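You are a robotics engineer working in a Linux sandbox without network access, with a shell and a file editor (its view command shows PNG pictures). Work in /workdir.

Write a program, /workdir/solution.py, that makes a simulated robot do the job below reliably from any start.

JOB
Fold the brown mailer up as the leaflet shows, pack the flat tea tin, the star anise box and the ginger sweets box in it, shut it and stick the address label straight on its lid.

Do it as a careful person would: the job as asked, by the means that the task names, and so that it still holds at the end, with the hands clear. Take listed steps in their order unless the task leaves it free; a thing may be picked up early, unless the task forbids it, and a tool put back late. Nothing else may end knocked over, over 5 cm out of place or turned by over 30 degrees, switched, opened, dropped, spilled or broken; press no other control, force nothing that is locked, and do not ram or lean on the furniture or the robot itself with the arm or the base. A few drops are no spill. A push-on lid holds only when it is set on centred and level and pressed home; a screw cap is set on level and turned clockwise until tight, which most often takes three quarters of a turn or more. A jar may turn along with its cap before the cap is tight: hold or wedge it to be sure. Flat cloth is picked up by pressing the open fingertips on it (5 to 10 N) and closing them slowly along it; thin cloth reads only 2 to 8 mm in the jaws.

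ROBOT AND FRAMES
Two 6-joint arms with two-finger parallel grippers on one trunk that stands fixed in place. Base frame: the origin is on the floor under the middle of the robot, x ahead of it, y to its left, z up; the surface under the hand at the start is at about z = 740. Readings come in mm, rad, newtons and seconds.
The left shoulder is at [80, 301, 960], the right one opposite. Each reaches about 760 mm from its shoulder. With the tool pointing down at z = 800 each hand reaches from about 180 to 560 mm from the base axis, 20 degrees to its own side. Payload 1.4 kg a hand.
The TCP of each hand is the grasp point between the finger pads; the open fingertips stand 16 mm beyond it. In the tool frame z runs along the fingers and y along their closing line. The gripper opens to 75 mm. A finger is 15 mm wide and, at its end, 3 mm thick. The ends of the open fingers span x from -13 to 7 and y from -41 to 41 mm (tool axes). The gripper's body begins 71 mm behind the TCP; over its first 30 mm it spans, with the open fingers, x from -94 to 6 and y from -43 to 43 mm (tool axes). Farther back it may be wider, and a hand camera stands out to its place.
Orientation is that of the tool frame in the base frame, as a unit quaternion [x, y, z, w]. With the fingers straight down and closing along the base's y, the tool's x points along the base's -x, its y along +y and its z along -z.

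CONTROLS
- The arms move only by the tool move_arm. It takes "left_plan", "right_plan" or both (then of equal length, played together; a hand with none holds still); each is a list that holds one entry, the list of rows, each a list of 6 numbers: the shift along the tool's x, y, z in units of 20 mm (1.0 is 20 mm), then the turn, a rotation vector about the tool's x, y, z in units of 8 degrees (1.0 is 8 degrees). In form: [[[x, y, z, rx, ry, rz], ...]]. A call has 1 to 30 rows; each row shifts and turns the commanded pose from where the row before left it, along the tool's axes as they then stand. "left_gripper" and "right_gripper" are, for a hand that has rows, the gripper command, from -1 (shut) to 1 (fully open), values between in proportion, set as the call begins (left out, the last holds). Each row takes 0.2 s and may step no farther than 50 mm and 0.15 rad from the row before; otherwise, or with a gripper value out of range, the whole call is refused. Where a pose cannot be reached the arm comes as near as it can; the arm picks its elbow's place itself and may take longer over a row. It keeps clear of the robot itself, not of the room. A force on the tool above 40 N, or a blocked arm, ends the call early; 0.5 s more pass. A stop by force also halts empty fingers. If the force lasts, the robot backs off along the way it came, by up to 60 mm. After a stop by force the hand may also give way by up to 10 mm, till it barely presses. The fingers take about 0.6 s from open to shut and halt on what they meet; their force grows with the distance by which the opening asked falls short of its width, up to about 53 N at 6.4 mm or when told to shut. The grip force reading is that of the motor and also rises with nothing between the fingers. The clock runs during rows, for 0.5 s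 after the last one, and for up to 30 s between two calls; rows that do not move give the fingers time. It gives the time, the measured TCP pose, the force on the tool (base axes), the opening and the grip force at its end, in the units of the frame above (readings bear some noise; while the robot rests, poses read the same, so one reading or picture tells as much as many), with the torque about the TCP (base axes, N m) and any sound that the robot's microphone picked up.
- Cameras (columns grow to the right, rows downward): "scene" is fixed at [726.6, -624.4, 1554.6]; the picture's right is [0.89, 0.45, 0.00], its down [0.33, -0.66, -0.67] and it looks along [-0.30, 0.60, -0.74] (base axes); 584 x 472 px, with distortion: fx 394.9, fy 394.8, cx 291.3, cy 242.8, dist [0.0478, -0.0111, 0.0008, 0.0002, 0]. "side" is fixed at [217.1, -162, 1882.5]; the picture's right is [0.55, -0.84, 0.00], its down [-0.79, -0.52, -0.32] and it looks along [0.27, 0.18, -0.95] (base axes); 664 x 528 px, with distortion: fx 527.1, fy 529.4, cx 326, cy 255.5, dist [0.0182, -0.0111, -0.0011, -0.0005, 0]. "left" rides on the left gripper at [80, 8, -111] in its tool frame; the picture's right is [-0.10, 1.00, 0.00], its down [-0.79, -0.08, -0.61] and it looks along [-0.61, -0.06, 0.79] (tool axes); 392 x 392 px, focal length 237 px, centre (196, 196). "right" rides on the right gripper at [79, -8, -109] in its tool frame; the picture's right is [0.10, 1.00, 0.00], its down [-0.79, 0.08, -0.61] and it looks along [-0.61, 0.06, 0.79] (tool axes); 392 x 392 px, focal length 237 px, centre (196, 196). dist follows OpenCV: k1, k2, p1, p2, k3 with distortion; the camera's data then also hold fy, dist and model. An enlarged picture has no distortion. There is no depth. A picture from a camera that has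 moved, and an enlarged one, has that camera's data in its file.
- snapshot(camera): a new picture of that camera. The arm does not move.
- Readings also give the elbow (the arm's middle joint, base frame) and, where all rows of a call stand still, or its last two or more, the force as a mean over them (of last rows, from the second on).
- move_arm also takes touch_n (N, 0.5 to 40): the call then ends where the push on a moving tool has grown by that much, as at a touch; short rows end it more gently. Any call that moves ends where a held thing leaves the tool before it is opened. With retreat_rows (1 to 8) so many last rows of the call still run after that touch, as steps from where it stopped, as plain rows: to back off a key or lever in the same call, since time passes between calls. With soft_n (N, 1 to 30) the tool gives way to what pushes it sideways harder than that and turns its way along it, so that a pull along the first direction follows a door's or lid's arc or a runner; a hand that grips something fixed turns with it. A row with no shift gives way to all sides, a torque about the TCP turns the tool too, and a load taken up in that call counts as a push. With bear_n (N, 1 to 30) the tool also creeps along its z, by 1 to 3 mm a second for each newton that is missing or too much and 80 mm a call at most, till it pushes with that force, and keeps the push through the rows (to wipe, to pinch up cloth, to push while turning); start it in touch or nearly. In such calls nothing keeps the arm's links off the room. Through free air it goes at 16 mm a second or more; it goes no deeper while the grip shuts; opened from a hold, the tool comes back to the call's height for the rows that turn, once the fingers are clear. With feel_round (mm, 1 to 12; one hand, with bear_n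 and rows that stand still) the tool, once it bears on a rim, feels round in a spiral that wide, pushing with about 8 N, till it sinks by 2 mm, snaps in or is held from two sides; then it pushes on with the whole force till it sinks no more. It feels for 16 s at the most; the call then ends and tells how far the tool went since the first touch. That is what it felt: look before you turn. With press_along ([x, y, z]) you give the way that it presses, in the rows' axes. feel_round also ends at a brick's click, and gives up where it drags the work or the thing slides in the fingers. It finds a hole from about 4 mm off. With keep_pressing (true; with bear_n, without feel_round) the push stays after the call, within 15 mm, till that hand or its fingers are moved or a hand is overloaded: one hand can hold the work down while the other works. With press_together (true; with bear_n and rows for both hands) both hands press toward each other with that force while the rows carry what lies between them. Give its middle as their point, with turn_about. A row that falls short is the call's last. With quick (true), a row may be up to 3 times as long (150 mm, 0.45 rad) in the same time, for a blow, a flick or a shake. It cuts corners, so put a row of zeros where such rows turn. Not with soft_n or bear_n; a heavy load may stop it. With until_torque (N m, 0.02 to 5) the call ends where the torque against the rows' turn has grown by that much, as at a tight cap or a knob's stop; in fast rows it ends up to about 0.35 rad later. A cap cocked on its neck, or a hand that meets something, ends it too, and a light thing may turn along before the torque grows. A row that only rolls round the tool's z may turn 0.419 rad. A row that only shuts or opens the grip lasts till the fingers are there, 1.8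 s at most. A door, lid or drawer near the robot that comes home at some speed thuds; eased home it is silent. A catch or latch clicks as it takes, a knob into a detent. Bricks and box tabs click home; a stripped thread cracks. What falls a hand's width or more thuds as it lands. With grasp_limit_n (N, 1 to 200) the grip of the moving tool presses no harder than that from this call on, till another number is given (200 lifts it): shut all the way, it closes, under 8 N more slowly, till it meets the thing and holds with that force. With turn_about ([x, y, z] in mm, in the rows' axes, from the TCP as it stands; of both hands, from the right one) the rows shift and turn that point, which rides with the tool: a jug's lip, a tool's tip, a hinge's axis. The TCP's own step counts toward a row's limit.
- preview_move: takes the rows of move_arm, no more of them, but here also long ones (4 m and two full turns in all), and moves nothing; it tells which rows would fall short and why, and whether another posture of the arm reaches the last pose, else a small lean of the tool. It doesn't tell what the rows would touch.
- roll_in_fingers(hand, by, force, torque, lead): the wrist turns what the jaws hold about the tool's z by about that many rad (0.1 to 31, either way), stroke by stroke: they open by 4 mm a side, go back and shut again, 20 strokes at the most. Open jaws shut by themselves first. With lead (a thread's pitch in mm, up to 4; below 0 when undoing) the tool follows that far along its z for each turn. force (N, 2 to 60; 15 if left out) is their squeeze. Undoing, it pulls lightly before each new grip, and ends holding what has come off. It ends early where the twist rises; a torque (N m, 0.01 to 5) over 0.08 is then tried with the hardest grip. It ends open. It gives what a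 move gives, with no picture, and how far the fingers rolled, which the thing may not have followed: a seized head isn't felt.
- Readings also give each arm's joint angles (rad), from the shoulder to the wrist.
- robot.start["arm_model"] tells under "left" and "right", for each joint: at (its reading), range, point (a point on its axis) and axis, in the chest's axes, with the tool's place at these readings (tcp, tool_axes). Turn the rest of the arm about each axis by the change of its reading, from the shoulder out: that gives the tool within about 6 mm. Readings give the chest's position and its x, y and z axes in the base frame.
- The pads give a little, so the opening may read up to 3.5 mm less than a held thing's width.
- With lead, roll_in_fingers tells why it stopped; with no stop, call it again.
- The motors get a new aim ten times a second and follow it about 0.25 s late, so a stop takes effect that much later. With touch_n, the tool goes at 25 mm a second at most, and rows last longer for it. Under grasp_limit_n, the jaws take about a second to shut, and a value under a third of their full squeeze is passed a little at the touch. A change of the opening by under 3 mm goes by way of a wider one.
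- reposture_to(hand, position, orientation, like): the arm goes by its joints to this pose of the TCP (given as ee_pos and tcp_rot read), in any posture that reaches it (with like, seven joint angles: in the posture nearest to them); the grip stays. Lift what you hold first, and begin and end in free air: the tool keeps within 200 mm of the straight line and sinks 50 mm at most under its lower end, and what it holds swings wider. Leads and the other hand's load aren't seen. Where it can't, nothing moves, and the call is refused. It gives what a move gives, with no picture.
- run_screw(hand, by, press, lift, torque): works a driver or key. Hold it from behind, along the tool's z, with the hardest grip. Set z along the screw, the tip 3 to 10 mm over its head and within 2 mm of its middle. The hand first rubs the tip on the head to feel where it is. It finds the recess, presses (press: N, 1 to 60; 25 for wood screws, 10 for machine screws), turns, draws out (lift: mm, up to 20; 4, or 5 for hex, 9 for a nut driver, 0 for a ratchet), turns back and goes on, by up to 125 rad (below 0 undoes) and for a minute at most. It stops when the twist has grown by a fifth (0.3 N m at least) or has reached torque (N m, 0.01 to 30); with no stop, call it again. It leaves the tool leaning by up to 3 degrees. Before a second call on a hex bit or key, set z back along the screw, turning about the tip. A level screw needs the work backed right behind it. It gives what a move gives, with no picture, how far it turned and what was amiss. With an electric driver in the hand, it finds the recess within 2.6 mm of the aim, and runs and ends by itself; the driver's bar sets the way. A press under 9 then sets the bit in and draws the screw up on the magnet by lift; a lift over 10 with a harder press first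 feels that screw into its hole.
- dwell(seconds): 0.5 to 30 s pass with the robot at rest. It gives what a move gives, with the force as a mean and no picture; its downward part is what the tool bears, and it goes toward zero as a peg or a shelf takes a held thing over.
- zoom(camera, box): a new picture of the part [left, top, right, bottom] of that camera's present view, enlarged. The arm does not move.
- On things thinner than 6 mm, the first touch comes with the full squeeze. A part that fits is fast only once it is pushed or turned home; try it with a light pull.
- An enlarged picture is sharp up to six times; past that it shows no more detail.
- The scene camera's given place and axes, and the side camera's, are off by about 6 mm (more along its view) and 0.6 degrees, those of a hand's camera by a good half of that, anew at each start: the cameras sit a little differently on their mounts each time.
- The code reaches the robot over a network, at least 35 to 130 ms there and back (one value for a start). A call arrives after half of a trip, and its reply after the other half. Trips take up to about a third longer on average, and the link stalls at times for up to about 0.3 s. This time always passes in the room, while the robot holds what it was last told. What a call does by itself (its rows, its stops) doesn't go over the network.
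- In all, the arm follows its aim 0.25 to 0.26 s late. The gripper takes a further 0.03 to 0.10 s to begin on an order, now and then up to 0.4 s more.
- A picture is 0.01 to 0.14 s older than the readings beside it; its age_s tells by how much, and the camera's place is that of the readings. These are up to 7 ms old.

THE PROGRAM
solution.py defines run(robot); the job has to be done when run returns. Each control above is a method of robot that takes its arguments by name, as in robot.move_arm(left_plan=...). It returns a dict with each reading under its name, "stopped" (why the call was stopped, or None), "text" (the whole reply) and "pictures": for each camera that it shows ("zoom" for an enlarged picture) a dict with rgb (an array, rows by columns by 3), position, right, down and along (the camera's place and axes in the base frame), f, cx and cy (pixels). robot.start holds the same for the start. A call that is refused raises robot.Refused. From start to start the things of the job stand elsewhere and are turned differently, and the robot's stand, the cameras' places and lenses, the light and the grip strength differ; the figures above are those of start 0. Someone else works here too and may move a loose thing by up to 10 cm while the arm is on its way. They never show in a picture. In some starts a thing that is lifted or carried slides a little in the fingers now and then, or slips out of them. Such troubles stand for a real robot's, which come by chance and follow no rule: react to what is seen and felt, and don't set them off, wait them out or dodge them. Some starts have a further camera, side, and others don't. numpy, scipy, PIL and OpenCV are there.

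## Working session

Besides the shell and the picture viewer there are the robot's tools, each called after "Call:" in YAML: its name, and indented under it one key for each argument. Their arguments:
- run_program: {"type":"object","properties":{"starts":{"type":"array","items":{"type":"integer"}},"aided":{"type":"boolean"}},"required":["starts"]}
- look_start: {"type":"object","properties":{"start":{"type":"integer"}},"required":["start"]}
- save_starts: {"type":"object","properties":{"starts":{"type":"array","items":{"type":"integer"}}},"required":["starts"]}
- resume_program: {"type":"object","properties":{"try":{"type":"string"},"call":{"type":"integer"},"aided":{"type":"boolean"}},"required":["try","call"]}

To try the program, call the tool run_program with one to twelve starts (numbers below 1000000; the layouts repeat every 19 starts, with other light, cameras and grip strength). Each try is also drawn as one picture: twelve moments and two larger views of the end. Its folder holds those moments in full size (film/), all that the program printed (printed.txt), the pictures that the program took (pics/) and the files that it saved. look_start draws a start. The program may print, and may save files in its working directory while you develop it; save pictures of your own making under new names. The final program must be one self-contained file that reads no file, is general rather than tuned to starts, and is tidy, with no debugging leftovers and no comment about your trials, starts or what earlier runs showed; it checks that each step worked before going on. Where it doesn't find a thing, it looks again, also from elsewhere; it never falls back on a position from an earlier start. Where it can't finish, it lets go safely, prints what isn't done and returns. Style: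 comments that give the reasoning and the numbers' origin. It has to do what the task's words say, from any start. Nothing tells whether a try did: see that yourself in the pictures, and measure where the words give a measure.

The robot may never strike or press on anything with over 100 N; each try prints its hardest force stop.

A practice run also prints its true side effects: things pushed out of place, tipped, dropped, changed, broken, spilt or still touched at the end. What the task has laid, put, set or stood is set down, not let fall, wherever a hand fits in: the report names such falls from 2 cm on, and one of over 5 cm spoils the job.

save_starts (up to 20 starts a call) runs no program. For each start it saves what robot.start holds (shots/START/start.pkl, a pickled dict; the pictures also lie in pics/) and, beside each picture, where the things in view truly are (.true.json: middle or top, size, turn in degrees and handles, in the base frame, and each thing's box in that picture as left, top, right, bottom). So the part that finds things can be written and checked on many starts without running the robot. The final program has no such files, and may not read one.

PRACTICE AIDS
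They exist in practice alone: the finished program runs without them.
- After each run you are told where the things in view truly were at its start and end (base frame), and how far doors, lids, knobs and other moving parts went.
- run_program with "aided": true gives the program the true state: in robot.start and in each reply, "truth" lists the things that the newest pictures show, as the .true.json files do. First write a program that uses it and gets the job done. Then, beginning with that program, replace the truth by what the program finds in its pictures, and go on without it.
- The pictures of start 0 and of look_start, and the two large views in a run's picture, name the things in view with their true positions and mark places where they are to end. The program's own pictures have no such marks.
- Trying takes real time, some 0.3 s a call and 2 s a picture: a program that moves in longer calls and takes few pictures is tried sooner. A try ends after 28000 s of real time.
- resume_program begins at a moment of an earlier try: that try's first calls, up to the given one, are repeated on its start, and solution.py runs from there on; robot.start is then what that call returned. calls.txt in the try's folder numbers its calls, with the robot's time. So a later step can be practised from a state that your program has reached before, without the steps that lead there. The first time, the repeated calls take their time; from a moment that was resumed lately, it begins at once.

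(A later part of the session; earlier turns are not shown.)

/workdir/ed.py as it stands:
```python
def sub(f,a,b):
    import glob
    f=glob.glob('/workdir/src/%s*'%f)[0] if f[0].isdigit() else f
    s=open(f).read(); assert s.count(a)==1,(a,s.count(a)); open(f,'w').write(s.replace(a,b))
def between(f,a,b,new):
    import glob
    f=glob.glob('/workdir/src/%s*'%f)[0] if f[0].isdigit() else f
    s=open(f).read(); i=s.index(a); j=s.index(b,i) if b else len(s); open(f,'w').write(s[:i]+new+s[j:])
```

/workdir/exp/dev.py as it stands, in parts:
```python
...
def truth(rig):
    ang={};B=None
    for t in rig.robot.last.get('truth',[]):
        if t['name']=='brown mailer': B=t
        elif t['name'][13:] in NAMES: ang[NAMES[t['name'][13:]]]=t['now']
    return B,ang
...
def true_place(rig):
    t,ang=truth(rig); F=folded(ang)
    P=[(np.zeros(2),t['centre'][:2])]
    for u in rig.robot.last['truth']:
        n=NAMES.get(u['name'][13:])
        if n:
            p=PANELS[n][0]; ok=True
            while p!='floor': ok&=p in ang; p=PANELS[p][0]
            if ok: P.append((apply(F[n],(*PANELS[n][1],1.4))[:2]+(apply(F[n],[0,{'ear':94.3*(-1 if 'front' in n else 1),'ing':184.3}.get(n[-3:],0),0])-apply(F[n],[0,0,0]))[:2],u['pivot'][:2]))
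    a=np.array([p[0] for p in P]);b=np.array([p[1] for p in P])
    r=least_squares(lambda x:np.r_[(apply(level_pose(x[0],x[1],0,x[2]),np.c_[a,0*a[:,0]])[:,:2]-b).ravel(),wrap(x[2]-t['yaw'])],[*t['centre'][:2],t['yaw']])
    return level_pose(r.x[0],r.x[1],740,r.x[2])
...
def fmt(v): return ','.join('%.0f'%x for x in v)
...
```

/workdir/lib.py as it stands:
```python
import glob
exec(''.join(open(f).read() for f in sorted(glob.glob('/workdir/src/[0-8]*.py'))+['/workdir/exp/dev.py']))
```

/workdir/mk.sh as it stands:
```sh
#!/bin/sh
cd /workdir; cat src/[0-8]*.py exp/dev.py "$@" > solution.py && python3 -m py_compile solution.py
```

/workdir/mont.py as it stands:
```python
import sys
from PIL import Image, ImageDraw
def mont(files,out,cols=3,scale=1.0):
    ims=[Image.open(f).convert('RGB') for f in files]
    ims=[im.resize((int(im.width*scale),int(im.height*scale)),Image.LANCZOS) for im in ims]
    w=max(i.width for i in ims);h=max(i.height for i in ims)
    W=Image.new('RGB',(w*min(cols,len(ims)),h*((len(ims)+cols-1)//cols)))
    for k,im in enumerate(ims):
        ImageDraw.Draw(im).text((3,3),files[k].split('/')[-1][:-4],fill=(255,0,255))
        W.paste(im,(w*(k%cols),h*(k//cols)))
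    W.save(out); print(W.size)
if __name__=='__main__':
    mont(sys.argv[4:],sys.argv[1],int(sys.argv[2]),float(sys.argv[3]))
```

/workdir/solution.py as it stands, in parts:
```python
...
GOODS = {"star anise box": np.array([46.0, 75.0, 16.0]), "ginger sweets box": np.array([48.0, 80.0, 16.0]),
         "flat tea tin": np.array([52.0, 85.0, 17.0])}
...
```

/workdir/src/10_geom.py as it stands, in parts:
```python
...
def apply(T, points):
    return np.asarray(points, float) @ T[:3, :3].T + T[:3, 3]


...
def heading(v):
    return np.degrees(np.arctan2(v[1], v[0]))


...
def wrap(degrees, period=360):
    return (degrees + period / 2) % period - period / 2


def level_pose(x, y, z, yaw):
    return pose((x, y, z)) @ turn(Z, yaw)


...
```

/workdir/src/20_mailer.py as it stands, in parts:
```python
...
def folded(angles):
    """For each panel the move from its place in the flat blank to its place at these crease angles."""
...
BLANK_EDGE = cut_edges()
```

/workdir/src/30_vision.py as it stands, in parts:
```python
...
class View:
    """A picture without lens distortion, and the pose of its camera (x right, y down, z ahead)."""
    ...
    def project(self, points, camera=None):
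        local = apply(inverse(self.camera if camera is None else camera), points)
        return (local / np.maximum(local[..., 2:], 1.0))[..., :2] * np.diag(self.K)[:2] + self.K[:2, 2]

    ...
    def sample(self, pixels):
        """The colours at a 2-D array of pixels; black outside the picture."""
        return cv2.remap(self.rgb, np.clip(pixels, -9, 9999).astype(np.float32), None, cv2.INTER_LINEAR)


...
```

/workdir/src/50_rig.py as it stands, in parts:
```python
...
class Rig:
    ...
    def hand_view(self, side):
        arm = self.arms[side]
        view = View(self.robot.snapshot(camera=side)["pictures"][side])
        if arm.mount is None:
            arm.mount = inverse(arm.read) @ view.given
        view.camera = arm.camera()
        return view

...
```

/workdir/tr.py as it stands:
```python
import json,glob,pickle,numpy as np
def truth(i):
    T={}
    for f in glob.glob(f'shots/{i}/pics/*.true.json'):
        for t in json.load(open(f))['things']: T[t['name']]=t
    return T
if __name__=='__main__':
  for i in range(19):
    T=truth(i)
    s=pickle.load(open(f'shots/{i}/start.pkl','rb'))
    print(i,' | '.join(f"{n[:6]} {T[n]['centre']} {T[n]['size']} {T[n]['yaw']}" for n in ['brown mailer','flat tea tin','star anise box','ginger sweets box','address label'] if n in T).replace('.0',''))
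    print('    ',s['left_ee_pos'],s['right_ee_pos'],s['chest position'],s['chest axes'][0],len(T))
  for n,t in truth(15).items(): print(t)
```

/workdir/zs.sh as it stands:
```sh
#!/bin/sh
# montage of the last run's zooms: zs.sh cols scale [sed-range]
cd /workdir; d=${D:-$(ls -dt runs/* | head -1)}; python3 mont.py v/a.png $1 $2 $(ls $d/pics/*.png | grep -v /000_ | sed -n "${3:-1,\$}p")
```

Call:
resume_program:
  try: "043_start5"
  call: 419
  aided: true

```text
start 5: the program crashed; ended at 1074 s after 0 calls; force stops 0; side effects: none; picture: runs/045_start5/film.png
truly, at the start (base frame, mm): brown mailer middle [351.0, 77.0, 741.0], turned -101.0 degrees; flat tea tin middle [357.0, 367.0, 748.0], turned 117.0 degrees; brown mailer inside top [355.0, 76.0, 743.0], turned -101.0 degrees; star anise box middle [500.0, 462.0, 748.0], turned 99.0 degrees; ginger sweets box middle [573.0, 297.0, 748.0], turned -51.0 degrees; address label middle [387.0, -320.0, 815.0], turned -79.0 degrees; brown mailer right front ear middle [238.0, -20.0, 741.0], turned to -0.0 degrees (shut 90.0, open 0.0); brown mailer left inner wall middle [390.0, 276.0, 741.0], turned to 0.0 degrees (shut 90.0, open 0.0); brown mailer right outer wall middle [327.0, -49.0, 741.0], turned to -0.0 degrees (shut 90.0, open 0.0); brown mailer right wall top middle [319.0, -86.0, 741.0], turned to 0.0 degrees (shut 90.0, open 0.0); brown mailer left wall top middle [383.0, 239.0, 741.0], turned to 0.0 degrees (shut 90.0, open 0.0); brown mailer front wall middle [259.0, 94.0, 741.0], turned to 0.0 degrees (shut 90.0, open 0.0); brown mailer right inner wall middle [312.0, -123.0, 741.0], turned to 0.0 degrees (shut 90.0, open 0.0); brown mailer left outer wall middle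 [375.0, 202.0, 741.0], turned to -0.0 degrees (shut 90.0, open 0.0); brown mailer left front ear middle [283.0, 208.0, 741.0], turned to -0.0 degrees (shut 90.0, open 0.0); brown mailer right back ear middle [419.0, -55.0, 741.0], turned to 0.0 degrees (shut 90.0, open 0.0)
truly, at the end (base frame, mm): address label middle [387.0, -320.0, 815.0], turned -79.0 degrees; brown mailer lid middle [405.0, 105.0, 808.0], turned to 91.2 degrees (shut 90.0, open 0.0); brown mailer front wall middle [346.0, 100.0, 776.0], turned to 89.2 degrees (shut 90.0, open 0.0); brown mailer tuck flap middle [349.0, 100.0, 775.0], turned to 88.4 degrees (shut 90.0, open 0.0); brown mailer left wall top middle [398.0, 194.0, 811.0], turned to 80.2 degrees (shut 90.0, open 0.0); brown mailer right wall top middle [412.0, 15.0, 811.0], turned to 80.5 degrees (shut 90.0, open 0.0); brown mailer left lid wing middle [400.0, 187.0, 782.0], turned to 89.2 degrees (shut 90.0, open 0.0); brown mailer right lid wing middle [412.0, 22.0, 782.0], turned to 89.2 degrees (shut 90.0, open 0.0); brown mailer left outer wall middle [398.0, 198.0, 776.0], turned to 89.7 degrees (shut 90.0, open 0.0); brown mailer right inner wall middle [411.0, 18.0, 778.0], turned to 98.8 degrees (shut 90.0, open 0.0); brown mailer back wall middle [463.0, 109.0, 776.0], turned to 91.1 degrees (shut 90.0, open 0.0); brown mailer right outer wall middle [412.0, 11.0, 776.0], turned to 89.7 degrees (shut 90.0, open 0.0); label feeder middle [425.0, -313.0, 777.0], turned -79.0 degrees
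truly, parts that move: brown mailer right front ear turns from 90 (shut) to 0 (open) degrees: -0 at the start, -0 to -0 on the way, -0 at the end; brown mailer left inner wall turns from 90 (shut) to 0 (open) degrees: 0 at the start, 0 to 0 on the way, 0 at the end; brown mailer right outer wall turns from 90 (shut) to 0 (open) degrees: -0 at the start, -0 to 89.7 on the way, 89.7 at the end; brown mailer right wall top turns from 90 (shut) to 0 (open) degrees: 0 at the start, 0 to 80.5 on the way, 80.5 at the end; brown mailer left wall top turns from 90 (shut) to 0 (open) degrees: 0 at the start, 0 to 80.2 on the way, 80.2 at the end; brown mailer front wall turns from 90 (shut) to 0 (open) degrees: 0 at the start, 0 to 89.2 on the way, 89.2 at the end; brown mailer right inner wall turns from 90 (shut) to 0 (open) degrees: 0 at the start, 0 to 98.8 on the way, 98.8 at the end; brown mailer left outer wall turns from 90 (shut) to 0 (open) degrees: -0 at the start, -0 to 89.7 on the way, 89.7 at the end
Traceback (most recent call last):
  File "solution.py", line 1385, in run
    rig=begin(robot,J); rig.look(); side='right'; arm=rig.arms[side]
                        ~~~~~~~~^^
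  File "solution.py", line 1360, in look
    if not DRY: self.angles.update(truth(self)[1]); self.place=true_place(self); tell(self,'look'); self.true_things()
                                                               ~~~~~~~~~~^^^^^^
  File "solution.py", line 1279, in true_place
    P=[(np.zeros(2),t['centre'][:2])]
                    ~^^^^^^^^^^
TypeError: 'NoneType' object is not subscriptable
```

```bash
cd /workdir; python3 - <<'E'
from ed import *
sub('exp/dev.py',"    t,ang=truth(rig); F=folded(ang)\n","    t,ang=truth(rig); F=folded(ang)\n    if t is None: return rig.place\n")
E
./mk.sh exp/a.py
```

```text
(no output)
```

Call:
resume_program:
  try: "043_start5"
  call: 419
  aided: true

```text
start 5: the program ran to its end; ended at 1131 s after 42 calls; force stops 1, the hardest at 46 N; side effects: parcel label is still touched; picture: runs/046_start5/film.png
truly, at the start (base frame, mm): brown mailer middle [351.0, 77.0, 741.0], turned -101.0 degrees; flat tea tin middle [357.0, 367.0, 748.0], turned 117.0 degrees; brown mailer inside top [355.0, 76.0, 743.0], turned -101.0 degrees; star anise box middle [500.0, 462.0, 748.0], turned 99.0 degrees; ginger sweets box middle [573.0, 297.0, 748.0], turned -51.0 degrees; address label middle [387.0, -320.0, 815.0], turned -79.0 degrees; brown mailer right front ear middle [238.0, -20.0, 741.0], turned to -0.0 degrees (shut 90.0, open 0.0); brown mailer left inner wall middle [390.0, 276.0, 741.0], turned to 0.0 degrees (shut 90.0, open 0.0); brown mailer right outer wall middle [327.0, -49.0, 741.0], turned to -0.0 degrees (shut 90.0, open 0.0); brown mailer right wall top middle [319.0, -86.0, 741.0], turned to 0.0 degrees (shut 90.0, open 0.0); brown mailer left wall top middle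 [383.0, 239.0, 741.0], turned to 0.0 degrees (shut 90.0, open 0.0); brown mailer front wall middle [259.0, 94.0, 741.0], turned to 0.0 degrees (shut 90.0, open 0.0); brown mailer right inner wall middle [312.0, -123.0, 741.0], turned to 0.0 degrees (shut 90.0, open 0.0); brown mailer left outer wall middle [375.0, 202.0, 741.0], turned to -0.0 degrees (shut 90.0, open 0.0); brown mailer left front ear middle [283.0, 208.0, 741.0], turned to -0.0 degrees (shut 90.0, open 0.0); brown mailer right back ear middle [419.0, -55.0, 741.0], turned to 0.0 degrees (shut 90.0, open 0.0)
truly, at the end (base frame, mm): brown mailer middle [404.0, 106.0, 741.0], turned -87.0 degrees; address label middle [404.0, 84.0, 810.0], turned -88.0 degrees; brown mailer lid middle [404.0, 106.0, 808.0], turned to 91.4 degrees (shut 90.0, open 0.0); brown mailer front wall middle [344.0, 103.0, 776.0], turned to 88.2 degrees (shut 90.0, open 0.0); brown mailer tuck flap middle [348.0, 103.0, 775.0], turned to 88.2 degrees (shut 90.0, open 0.0); brown mailer right wall top middle [409.0, 16.0, 811.0], turned to 80.6 degrees (shut 90.0, open 0.0); brown mailer right lid wing middle [410.0, 24.0, 782.0], turned to 89.2 degrees (shut 90.0, open 0.0); brown mailer back wall middle [462.0, 109.0, 776.0], turned to 90.9 degrees (shut 90.0, open 0.0); brown mailer right inner wall middle [409.0, 20.0, 778.0], turned to 98.7 degrees (shut 90.0, open 0.0); brown mailer right outer wall middle [409.0, 13.0, 776.0], turned to 89.7 degrees (shut 90.0, open 0.0); brown mailer right front ear middle [375.0, 14.0, 775.0], turned to 89.5 degrees (shut 90.0, open 0.0); brown mailer left wall top middle [399.0, 196.0, 811.0], turned to 80.2 degrees (shut 90.0, open 0.0); brown mailer left lid wing middle [401.0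, 188.0, 782.0], turned to 89.2 degrees (shut 90.0, open 0.0); brown mailer left inner wall middle [399.0, 192.0, 778.0], turned to 99.1 degrees (shut 90.0, open 0.0); brown mailer left outer wall middle [399.0, 199.0, 776.0], turned to 89.7 degrees (shut 90.0, open 0.0); label feeder middle [425.0, -313.0, 777.0], turned -79.0 degrees
truly, parts that move: brown mailer right front ear turns from 90 (shut) to 0 (open) degrees: -0 at the start, -0 to 89.5 on the way, 89.5 at the end; brown mailer left inner wall turns from 90 (shut) to 0 (open) degrees: 0 at the start, 0 to 99.1 on the way, 99.1 at the end; brown mailer right outer wall turns from 90 (shut) to 0 (open) degrees: -0 at the start, -0 to 89.7 on the way, 89.7 at the end; brown mailer right wall top turns from 90 (shut) to 0 (open) degrees: 0 at the start, 0 to 80.6 on the way, 80.6 at the end; brown mailer left wall top turns from 90 (shut) to 0 (open) degrees: 0 at the start, 0 to 80.2 on the way, 80.2 at the end; brown mailer front wall turns from 90 (shut) to 0 (open) degrees: 0 at the start, 0 to 89.2 on the way, 88.2 at the end; brown mailer right inner wall turns from 90 (shut) to 0 (open) degrees: 0 at the start, 0 to 98.8 on the way, 98.7 at the end; brown mailer left outer wall turns from 90 (shut) to 0 (open) degrees: -0 at the start, -0 to 89.7 on the way, 89.7 at the end
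#419 look:
    25/55/102 15/40/97
#422 lab: |r tip 425,-82,79 err -1,-0,1 F 0,-2,1 op 22.0
  #423 stopped in row 1 (right hand): the force on the tool passed its limit at 46 N
#423 lab: |r tip 425,-74,89 err 0,0,0 F -2,-15,18 op 0.3
#424 lab: |r tip 423,-63,158 err -0,-3,-7 F 1,3,-1 op 0.1
lay 40.00000000000001
#426 taken ['421,-46,126', -80.0, 62, [826.0, 905.0]] tip 424,-63,158 F 2,-1,0 0.1
#429 over ['19,12,121', -86.0, 48, [829.0, 894.0]] tip 20,-13,148 F -1,-1,1 0.1
#432 lay 47 ['20,15,101', -86.0, 40, [812.0, 869.0]] tip 20,-13,124 F 0,-0,1 0.1
#435 lay 20 ['22,2,85', -86.0, 12, [811.0, 839.0]] tip 21,-34,93 F 1,-0,1 0.1
#438 lay 10 ['22,-1,79', -87.0, 2, [809.0, 829.0]] tip 20,-36,83 F 0,-1,3 0.1
#441 lay 3 ['21,0,79', -87.0, 2, [809.0, 828.0]] tip 20,-34,82 F -2,-2,7 0.1
    -116/65/-180
#445 press ['21,0,79', -88.0, 2, [809.0, 828.0]] tip 19,30,73 F 3,-1,9 0.0
#448 press ['21,0,79', -87.0, 2, [809.0, 828.0]] tip 19,-10,72 F 2,-0,7 0.0
#451 open ['20,-3,73', -88.0, 2, [809.0, 816.0]] tip 20,-39,75 F 1,1,-2 8.4
#454 back ['20,-3,70', -88.0, 2, [809.0, 812.0]] tip 19,-46,74 F 2,3,-0 8.3
#457 back ['20,-3,70', -88.0, 2, [809.0, 812.0]] tip 19,-55,75 F 1,-1,-1 8.3
#460 back ['20,-3,70', -88.0, 2, [809.0, 812.0]] tip 20,-69,75 F 1,2,-1 8.4
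#461 == end t=1131: box 404,106,741 y-87 back=91 flap=88 front=88 LBear=90 LFear=90 Lliner=99 Lrim=80 Lwall=90 Lwing=89 lid=91 RBear=90 RFear=90 Rliner=99 Rrim=81 Rwall=90 Rwing=89
```

```bash
cd /workdir; ./zs.sh 4 0.6
```

```text
(1400, 855)
```

View /workdir/v/a.png

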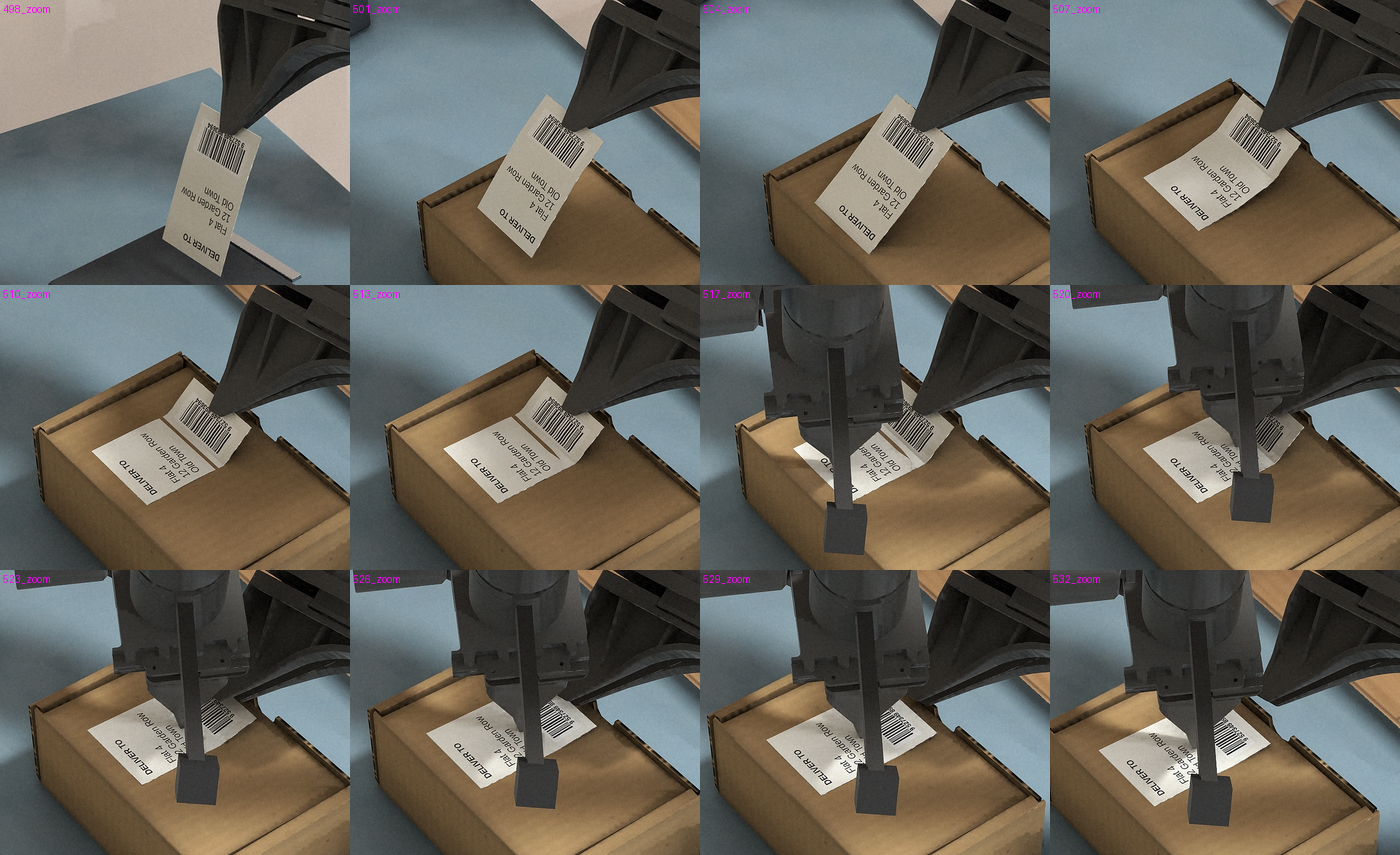

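```bash
cd /workdir; cat > /tmp/t.py <<'E'
exec(open('lib.py').read())
from tr import truth as tt
from PIL import Image
tiles=[]
s=4.4
xs=np.arange(1000,100,-s); ys=np.arange(780,-760,-s)
P=np.stack(np.broadcast_arrays(xs[:,None],ys[None],740.),-1)
for i in range(19):
    st=pickle.load(open(f'shots/{i}/start.pkl','rb'))
    c='side' if 'side' in st['pictures'] and st['pictures']['side']['along'][2]<st['pictures']['scene']['along'][2] else 'scene'
    v=View(st['pictures'][c]); im=np.clip(v.sample(v.project(P))*1.2,0,255).astype(np.uint8).copy()
    e=apply(level_pose(400,100,740,-84),BLANK_EDGE[0])
    for p in e: cv2.circle(im,(int((780-p[1])/s),int((1000-p[0])/s)),0,(255,0,255),-1)
    for p in [(330,470),(440,480),(550,470)]: cv2.circle(im,(int((780-p[1])/s),int((1000-p[0])/s)),10,(0,255,0),1)
    cv2.putText(im,f'{i}',(3,15),0,.5,(255,0,0),2); tiles.append(im)
tiles.append(0*im)
Image.fromarray(np.vstack([np.hstack(tiles[k:k+4]) for k in range(0,20,4)])).save('v/a.png')
E
python3 /tmp/t.py
```

```text
(no output)
```

View /workdir/v/a.png

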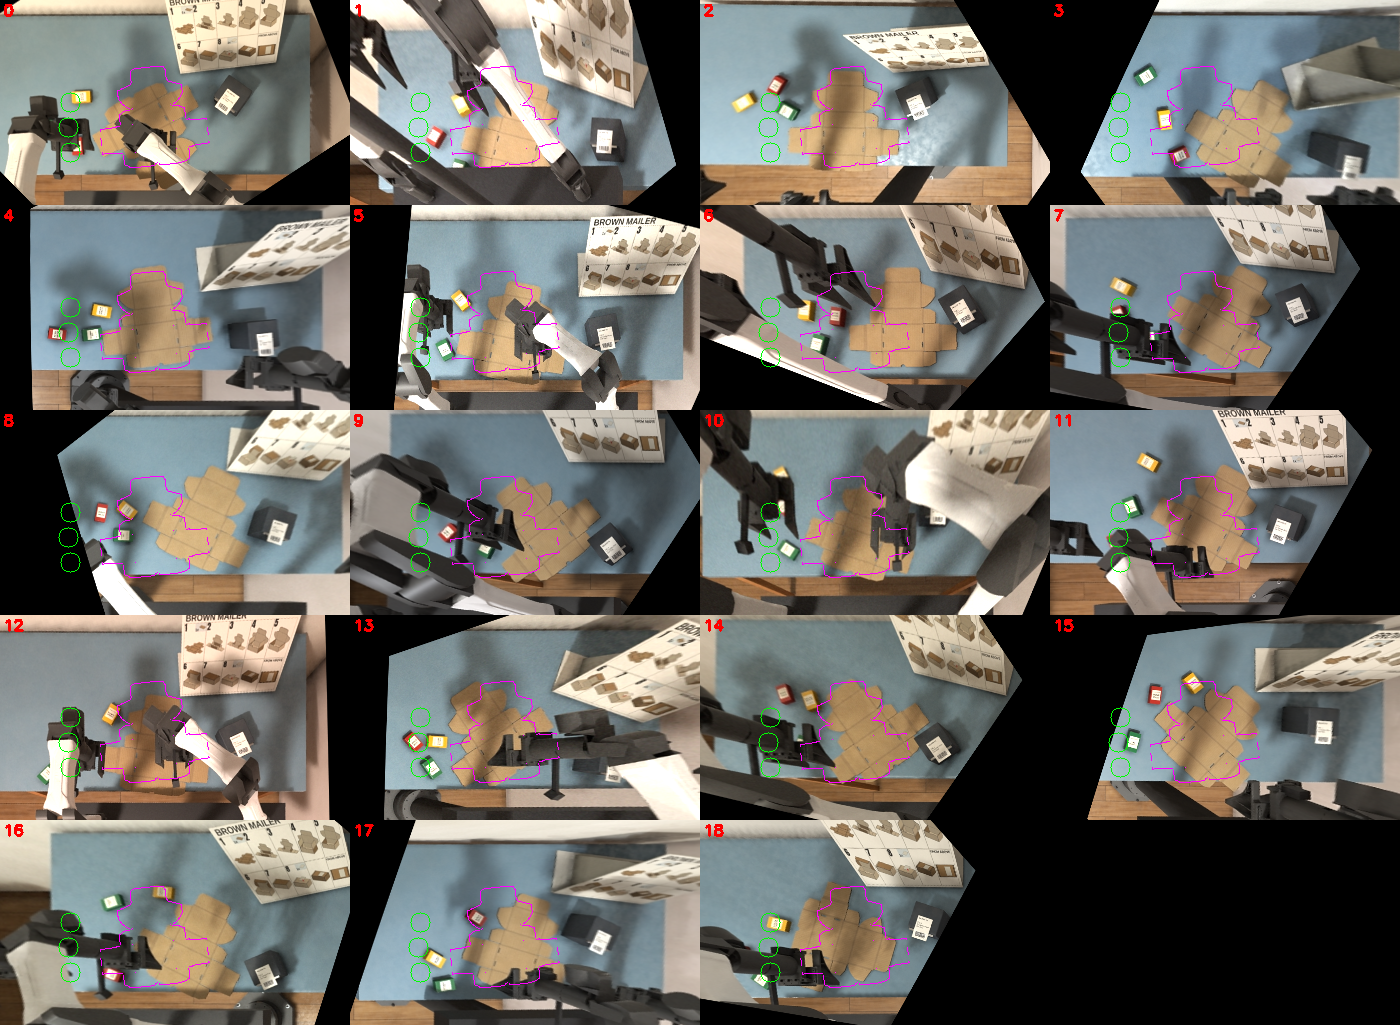

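```bash
cd /workdir; cat > /tmp/t.py <<'E'
exec(open('lib.py').read())
from tr import truth as tt
from PIL import Image
tiles=[]
for i in range(19):
    st=pickle.load(open(f'shots/{i}/start.pkl','rb')); T=tt(i)
    print(i,[(n[:4],int(np.hypot(T[n]['centre'][0]-60,T[n]['centre'][1]-300)),int(wrap(T[n]['yaw']+90-heading(np.subtract(T[n]['centre'][:2],(60,300))),180)),fmt(T[n]['centre'][:2])) for n in GOODS if n in T],fmt(st['left_ee_pos']),fmt(st['right_ee_pos']),fmt(st['pictures']['scene']['position']),'side' in st['pictures'])
E
python3 /tmp/t.py; ls runs/038*/pics runs/019*/pics | tr '\n' ' ' | sed 's/[0-9a-z_]*.json//g'
```

```text
0 [('star', 324, -19, '354,437'), ('ging', 521, 79, '568,418'), ('flat', 454, -82, '429,566')] 318,314,956 271,39,956 727,-624,1555 True
1 [('star', 348, -47, '394,399'), ('ging', 474, 28, '534,285'), ('flat', 189, -16, '249,297')] 361,301,955 269,-53,956 -518,-661,1614 True
2 [('star', 580, -40, '628,419'), ('ging', 556, -85, '554,556'), ('flat', 465, 52, '520,370')] 332,408,956 272,27,956 811,-580,1640 True
3 [('star', 284, -50, '334,222'), ('ging', 425, 9, '485,286'), ('flat', 611, -64, '668,366')] 326,222,956 326,-74,956 773,705,1440 True
4 [('star', 443, 51, '437,534'), ('ging', 478, 74, '537,342'), ('flat', 384, 84, '436,382')] 185,530,1004 272,-25,956 422,780,1638 True
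5 [('star', 468, -11, '500,462'), ('ging', 513, 39, '573,297'), ('flat', 304, 14, '357,367')] 360,317,956 273,-12,956 794,686,1528 True
6 [('star', 443, 8, '488,184'), ('ging', 454, -8, '514,320'), ('flat', 306, -8, '365,266')] 306,136,955 378,-185,956 2,-829,1421 True
7 [('star', 495, 2, '531,455'), ('ging', 614, 49, '657,446'), ('flat', 370, -88, '430,321')] 277,186,1027 269,-49,956 130,-712,1456 True
8 [('star', 489, -15, '548,341'), ('ging', 503, 60, '558,229'), ('flat', 391, -83, '448,245')] 251,475,985 270,-447,982 229,551,1713 True
9 [('star', 391, -49, '449,340'), ('ging', 461, 45, '513,213'), ('flat', 349, -5, '385,172')] 261,465,1013 312,-119,956 93,-777,1590 True
10 [('star', 525, 31, '574,407'), ('ging', 649, 18, '701,406'), ('flat', 335, 41, '385,384')] 295,262,1027 271,-38,956 27,10,1488 True
11 [('star', 390, -3, '414,466'), ('ging', 700, 59, '760,323'), ('flat', 517, 10, '569,395')] 348,344,956 272,-32,955 280,-544,1687 True
12 [('star', 398, 44, '436,432'), ('ging', 503, -28, '563,283'), ('flat', 354, 87, '301,560')] 245,310,988 272,28,980 721,837,1574 True
13 [('star', 437, 11, '439,518'), ('ging', 397, 69, '440,415'), ('flat', 298, 7, '324,440')] 349,365,955 315,-349,953 367,1195,1660 True
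14 [('star', 589, 10, '641,397'), ('ging', 552, 20, '612,283'), ('flat', 355, -17, '415,314')] 279,573,956 266,-61,1001 118,-744,1545 True
15 [('star', 598, -10, '658,333'), ('ging', 663, 48, '711,170'), ('flat', 415, -33, '455,430')] 328,222,977 272,-19,983 614,802,1450 True
16 [('star', 246, 72, '306,282'), ('ging', 651, -74, '665,58'), ('flat', 560, -70, '620,282')] 290,164,1009 319,-99,976 265,-892,1723 True
17 [('star', 501, 68, '552,203'), ('ging', 321, 44, '369,388'), ('flat', 198, 85, '253,345')] 336,321,956 273,-11,976 740,1427,1804 True
18 [('star', 454, 82, '415,584'), ('ging', 503, 61, '548,422'), ('flat', 312, 17, '309,488')] 265,340,1027 273,14,956 217,-627,1547 True
runs/019_start5/pics:  000_left.png  000_right.png  000_scene.png  000_side.png  004_left.png  007_left.png  011_left.png  013_left.png  016_left.png  018_left.png  021_left.png  024_left.png  026_left.png  029_left.png  031_left.png  034_left.png  037_left.png  040_right.png  043_right.png  045_right.png  048_right.png  050_right.png  053_right.png  056_right.png  058_right.png  061_right.png  063_right.png  066_right.png  068_right.png  071_right.png  runs/038_start5/pics:  393_zoom.png 
```

Call:
save_starts:
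  starts: [19,20,21,22,23,24,25,26,27,28,29,30,31,32,33,34,35,36,37]

```text
shots/19: start.pkl, pics/000_scene.true.json, pics/000_right.true.json, pics/000_left.true.json, pics/000_side.true.json
shots/20: start.pkl, pics/000_scene.true.json, pics/000_right.true.json, pics/000_left.true.json, pics/000_side.true.json
shots/21: start.pkl, pics/000_scene.true.json, pics/000_right.true.json, pics/000_left.true.json, pics/000_side.true.json
shots/22: start.pkl, pics/000_scene.true.json, pics/000_right.true.json, pics/000_left.true.json, pics/000_side.true.json
shots/23: start.pkl, pics/000_scene.true.json, pics/000_right.true.json, pics/000_left.true.json, pics/000_side.true.json
shots/24: start.pkl, pics/000_scene.true.json, pics/000_right.true.json, pics/000_left.true.json, pics/000_side.true.json
shots/25: start.pkl, pics/000_scene.true.json, pics/000_right.true.json, pics/000_left.true.json, pics/000_side.true.json
shots/26: start.pkl, pics/000_scene.true.json, pics/000_right.true.json, pics/000_left.true.json, pics/000_side.true.json
shots/27: start.pkl, pics/000_scene.true.json, pics/000_right.true.json, pics/000_left.true.json, pics/000_side.true.json
shots/28: start.pkl, pics/000_scene.true.json, pics/000_right.true.json, pics/000_left.true.json, pics/000_side.true.json
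shots/29: start.pkl, pics/000_scene.true.json, pics/000_right.true.json, pics/000_left.true.json, pics/000_side.true.json
shots/30: start.pkl, pics/000_scene.true.json, pics/000_right.true.json, pics/000_left.true.json, pics/000_side.true.json
shots/31: start.pkl, pics/000_scene.true.json, pics/000_right.true.json, pics/000_left.true.json, pics/000_side.true.json
shots/32: start.pkl, pics/000_scene.true.json, pics/000_right.true.json, pics/000_left.true.json, pics/000_side.true.json
shots/33: start.pkl, pics/000_scene.true.json, pics/000_right.true.json, pics/000_left.true.json, pics/000_side.true.json
shots/34: start.pkl, pics/000_scene.true.json, pics/000_right.true.json, pics/000_left.true.json, pics/000_side.true.json
shots/35: start.pkl, pics/000_scene.true.json, pics/000_right.true.json, pics/000_left.true.json, pics/000_side.true.json
shots/36: start.pkl, pics/000_scene.true.json, pics/000_right.true.json, pics/000_left.true.json, pics/000_side.true.json
shots/37: start.pkl, pics/000_scene.true.json, pics/000_right.true.json, pics/000_left.true.json, pics/000_side.true.json
```

```bash
cd /workdir; cat > /tmp/t.py <<'E'
exec(open('lib.py').read())
from tr import truth as tt
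from PIL import Image
S={}
for i in range(38):
    st=pickle.load(open(f'shots/{i}/start.pkl','rb')); T=tt(i)
    if i>=19: print(i,fmt(st['pictures']['scene']['position']),int(st['pictures']['scene']['f']),fmt(st['pictures']['side']['position']) if 'side' in st['pictures'] else None,fmt(T['brown mailer']['centre']),end=' | ')
    for c in('scene','side'):
        if c not in st['pictures']: continue
        v=View(st['pictures'][c]); seen={t['name'] for t in json.load(open(f'shots/{i}/pics/000_{c}.true.json'))['things']} if (json:=__import__('json')) else 0
        def add(k,n,pts):
            if n in seen:
                t=T[n]; S.setdefault(k,[]).append(np.median(v.sample(v.project(apply(level_pose(*t['centre'][:2],t['foot_top_z'][1],t['yaw']),pts))[None])[0],0))
        add('card','brown mailer',[(x,y,0) for x in(-50,0,50) for y in range(-100,280,20)])
        add('table','brown mailer',[(x,y,0) for x in(-200,-170,170,200) for y in range(100,280,20)])
        for n in GOODS: add(n[:4],n,[(x,y,0) for x in(-12,0,12) for y in(-31,31)]); add(n[:4]+'mid',n,[(x,y,0) for x in(-8,0,8) for y in(-8,0,8)])
        add('label','address label',[(x,y,0) for x in(-15,0,15) for y in(0,15,30)]); add('feeder','address label',[(x,y,0) for x in(-25,0,25) for y in(65,75)])
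print()
np.set_printoptions(precision=2)
for k,a in S.items():
    l=np.log(np.array(a)+4); f=np.c_[l.mean(1),l[:,0]-l[:,2],l[:,1]-(l[:,0]+l[:,2])/2]
    print(k,len(a),*np.percentile(f,[5,20,50,80,95],axis=0).T)
E
python3 /tmp/t.py; python3 mont.py v/a.png 4 0.6 shots/{19,21,22,25,29,31,33,36}/pics/000_scene.png shots/{19,21,22,25}/pics/000_side.png shots/{19,21,22,25}/pics/000_left.png
```

```text
19 158,-478,1709 468 365,1113,1246 465,142,741 | 20 25,1006,2253 640 230,934,1094 340,54,741 | 21 786,613,1767 452 -206,862,1276 387,133,741 | 22 190,-777,1666 455 339,910,1101 358,-37,741 | 23 766,1165,1658 640 -186,772,1283 428,95,741 | 24 22,6,1484 249 333,980,1074 351,77,741 | 25 316,672,1505 441 73,1163,1122 403,-96,741 | 26 207,-500,1698 464 -100,1641,1218 458,29,741 | 27 -82,674,2007 558 -41,833,1271 456,-78,741 | 28 44,-805,1534 532 569,1030,1197 420,-100,741 | 29 -429,1036,1991 640 477,897,1263 408,74,741 | 30 875,-406,1716 458 258,-492,1717 459,90,742 | 31 791,865,1495 448 -172,918,1316 344,92,741 | 32 582,1437,1991 640 433,1040,1144 415,121,741 | 33 18,-719,1508 592 364,1335,1154 430,-9,741 | 34 558,586,1689 449 -93,-730,1233 434,121,741 | 35 22,-11,1484 280 684,752,1313 362,-35,741 | 36 547,1138,1556 640 51,-10,1884 348,15,741 | 37 113,-656,1985 640 -420,1235,1142 496,230,741 | 
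card 76 [4.45 4.65 4.79 4.93 5.02] [0.4  0.47 0.54 0.58 0.62] [0.02 0.05 0.06 0.08 0.09]
table 76 [4.41 4.56 4.7  4.83 4.98] [-0.26 -0.19 -0.14 -0.08 -0.01] [0.02 0.03 0.05 0.06 0.08]
star 76 [3.43 4.25 4.43 4.76 5.04] [-0.01  0.21  0.69  1.12  1.31] [-0.45 -0.38 -0.24 -0.04  0.02]
starmid 76 [3.47 4.79 5.21 5.34 5.43] [0.05 0.11 0.17 0.25 0.34] [-0.04 -0.01  0.02  0.04  0.05]
ging 76 [4.4  4.62 4.83 4.96 5.15] [0.08 0.47 1.07 1.35 1.61] [0.02 0.08 0.27 0.39 0.52]
gingmid 76 [4.84 5.03 5.21 5.37 5.49] [0.08 0.15 0.23 0.34 0.53] [0.01 0.03 0.04 0.06 0.13]
flat 76 [3.81 4.23 4.53 4.82 5.09] [-0.26 -0.16 -0.07  0.07  0.21] [0.01 0.1  0.31 0.47 0.55]
flatmid 76 [3.73 5.   5.32 5.45 5.49] [0.   0.07 0.14 0.2  0.25] [0.   0.02 0.04 0.05 0.08]
label 76 [4.09 5.08 5.26 5.37 5.5 ] [-0.01  0.07  0.12  0.18  0.23] [-0.01  0.    0.01  0.02  0.04]
feeder 76 [3.88 4.   4.14 4.33 5.04] [-0.11 -0.04  0.02  0.1   0.16] [-0.02 -0.01  0.    0.01  0.03]
(1592, 1264)
```

View /workdir/v/a.png

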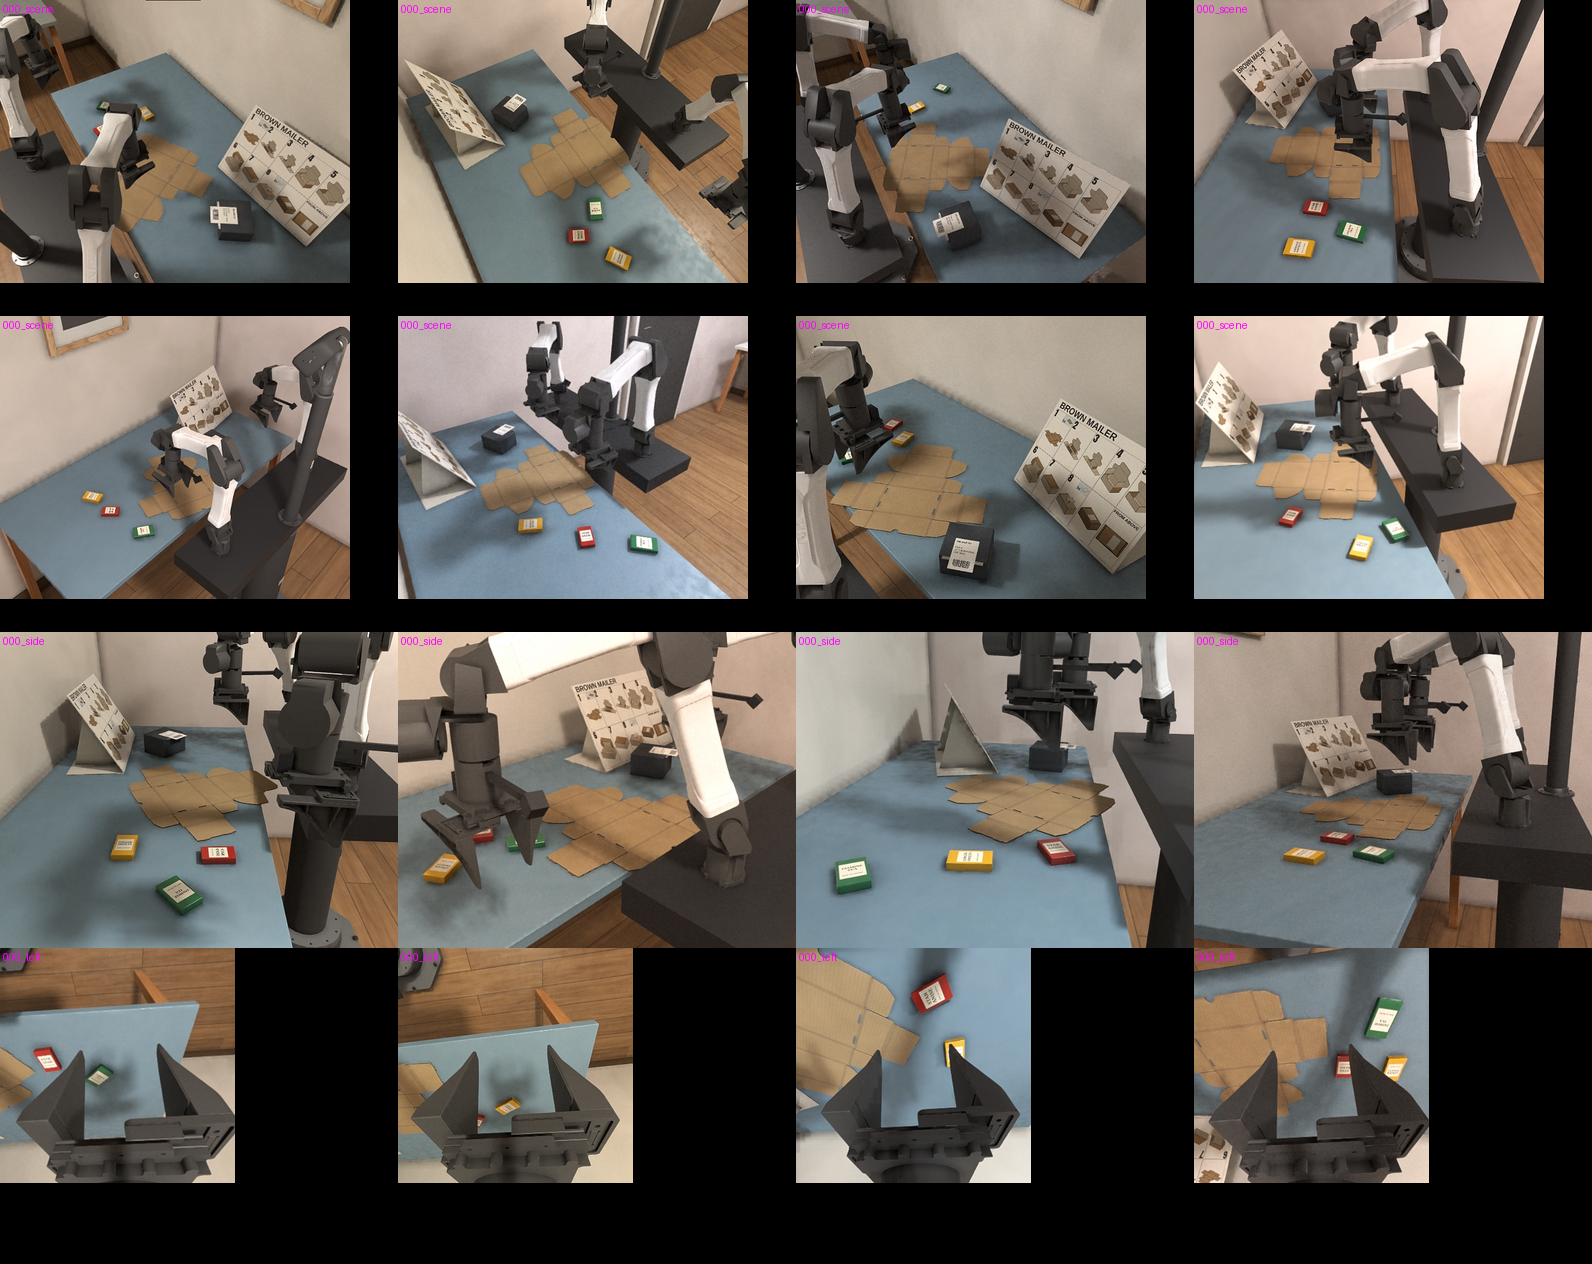

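```bash
cd /workdir; cat > /tmp/t.py <<'E'
exec(open('lib.py').read())
from PIL import Image
np.set_printoptions(precision=2)
for i,c,p in[(19,'scene',(270,160)),(19,'side',(100,450)),(22,'side',(300,470)),(31,'scene',(350,440)),(25,'left',(250,80)),(22,'left',(300,100))]:
    st=pickle.load(open(f'shots/{i}/start.pkl','rb')); a=np.asarray(st['pictures'][c]['rgb']); b=np.asarray(Image.open(f'shots/{i}/pics/000_{c}.png'))
    print(i,c,a[p[1],p[0]],b[p[1],p[0]],a[p[1]-5:p[1]+5,p[0]-5:p[0]+5].std((0,1)))
H=np.zeros((4,300,600),np.float32)
for i in range(38):
    st=pickle.load(open(f'shots/{i}/start.pkl','rb'))
    for k,c in enumerate(('scene','side','left','right')):
        v=View(st['pictures'][c]); P=np.stack(np.broadcast_arrays(np.arange(300,750,3.)[:,None],np.arange(-100,600,3.)[None],745.),-1)
        l=np.log(v.sample(v.project(P))+4).reshape(-1,3); l=l[l.mean(1)>3]
        u=l[:,0]-l[:,2]; w=l[:,1]-(l[:,0]+l[:,2])/2
        H[k]+=np.histogram2d(-w,u,(300,600),((-.75,.75),(-1,2)))[0]
H=np.log1p(H); H=(H/H.max()*255).astype(np.uint8); H[:,::50]|=60; H[:,:,::100]|=60; H[:,150]=120; H[:,:,200]=120
Image.fromarray(np.vstack([np.hstack(H[:2]),np.hstack(H[2:])])).save('v/a.png')
E
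python3 /tmp/t.py
```

```text
19 scene [82 92 92] [82 92 92] [3.31 4.49 4.66]
19 side [78 87 89] [78 87 89] [1.74 1.85 1.81]
22 side [130 156 171] [130 156 171] [0.95 0.97 0.96]
31 scene [143 168 189] [143 168 189] [2.84 2.55 2.65]
25 left [107 113 118] [107 113 118] [4.26 4.97 5.09]
22 left [138 163 181] [138 163 181] [1.12 1.15 0.89]
```

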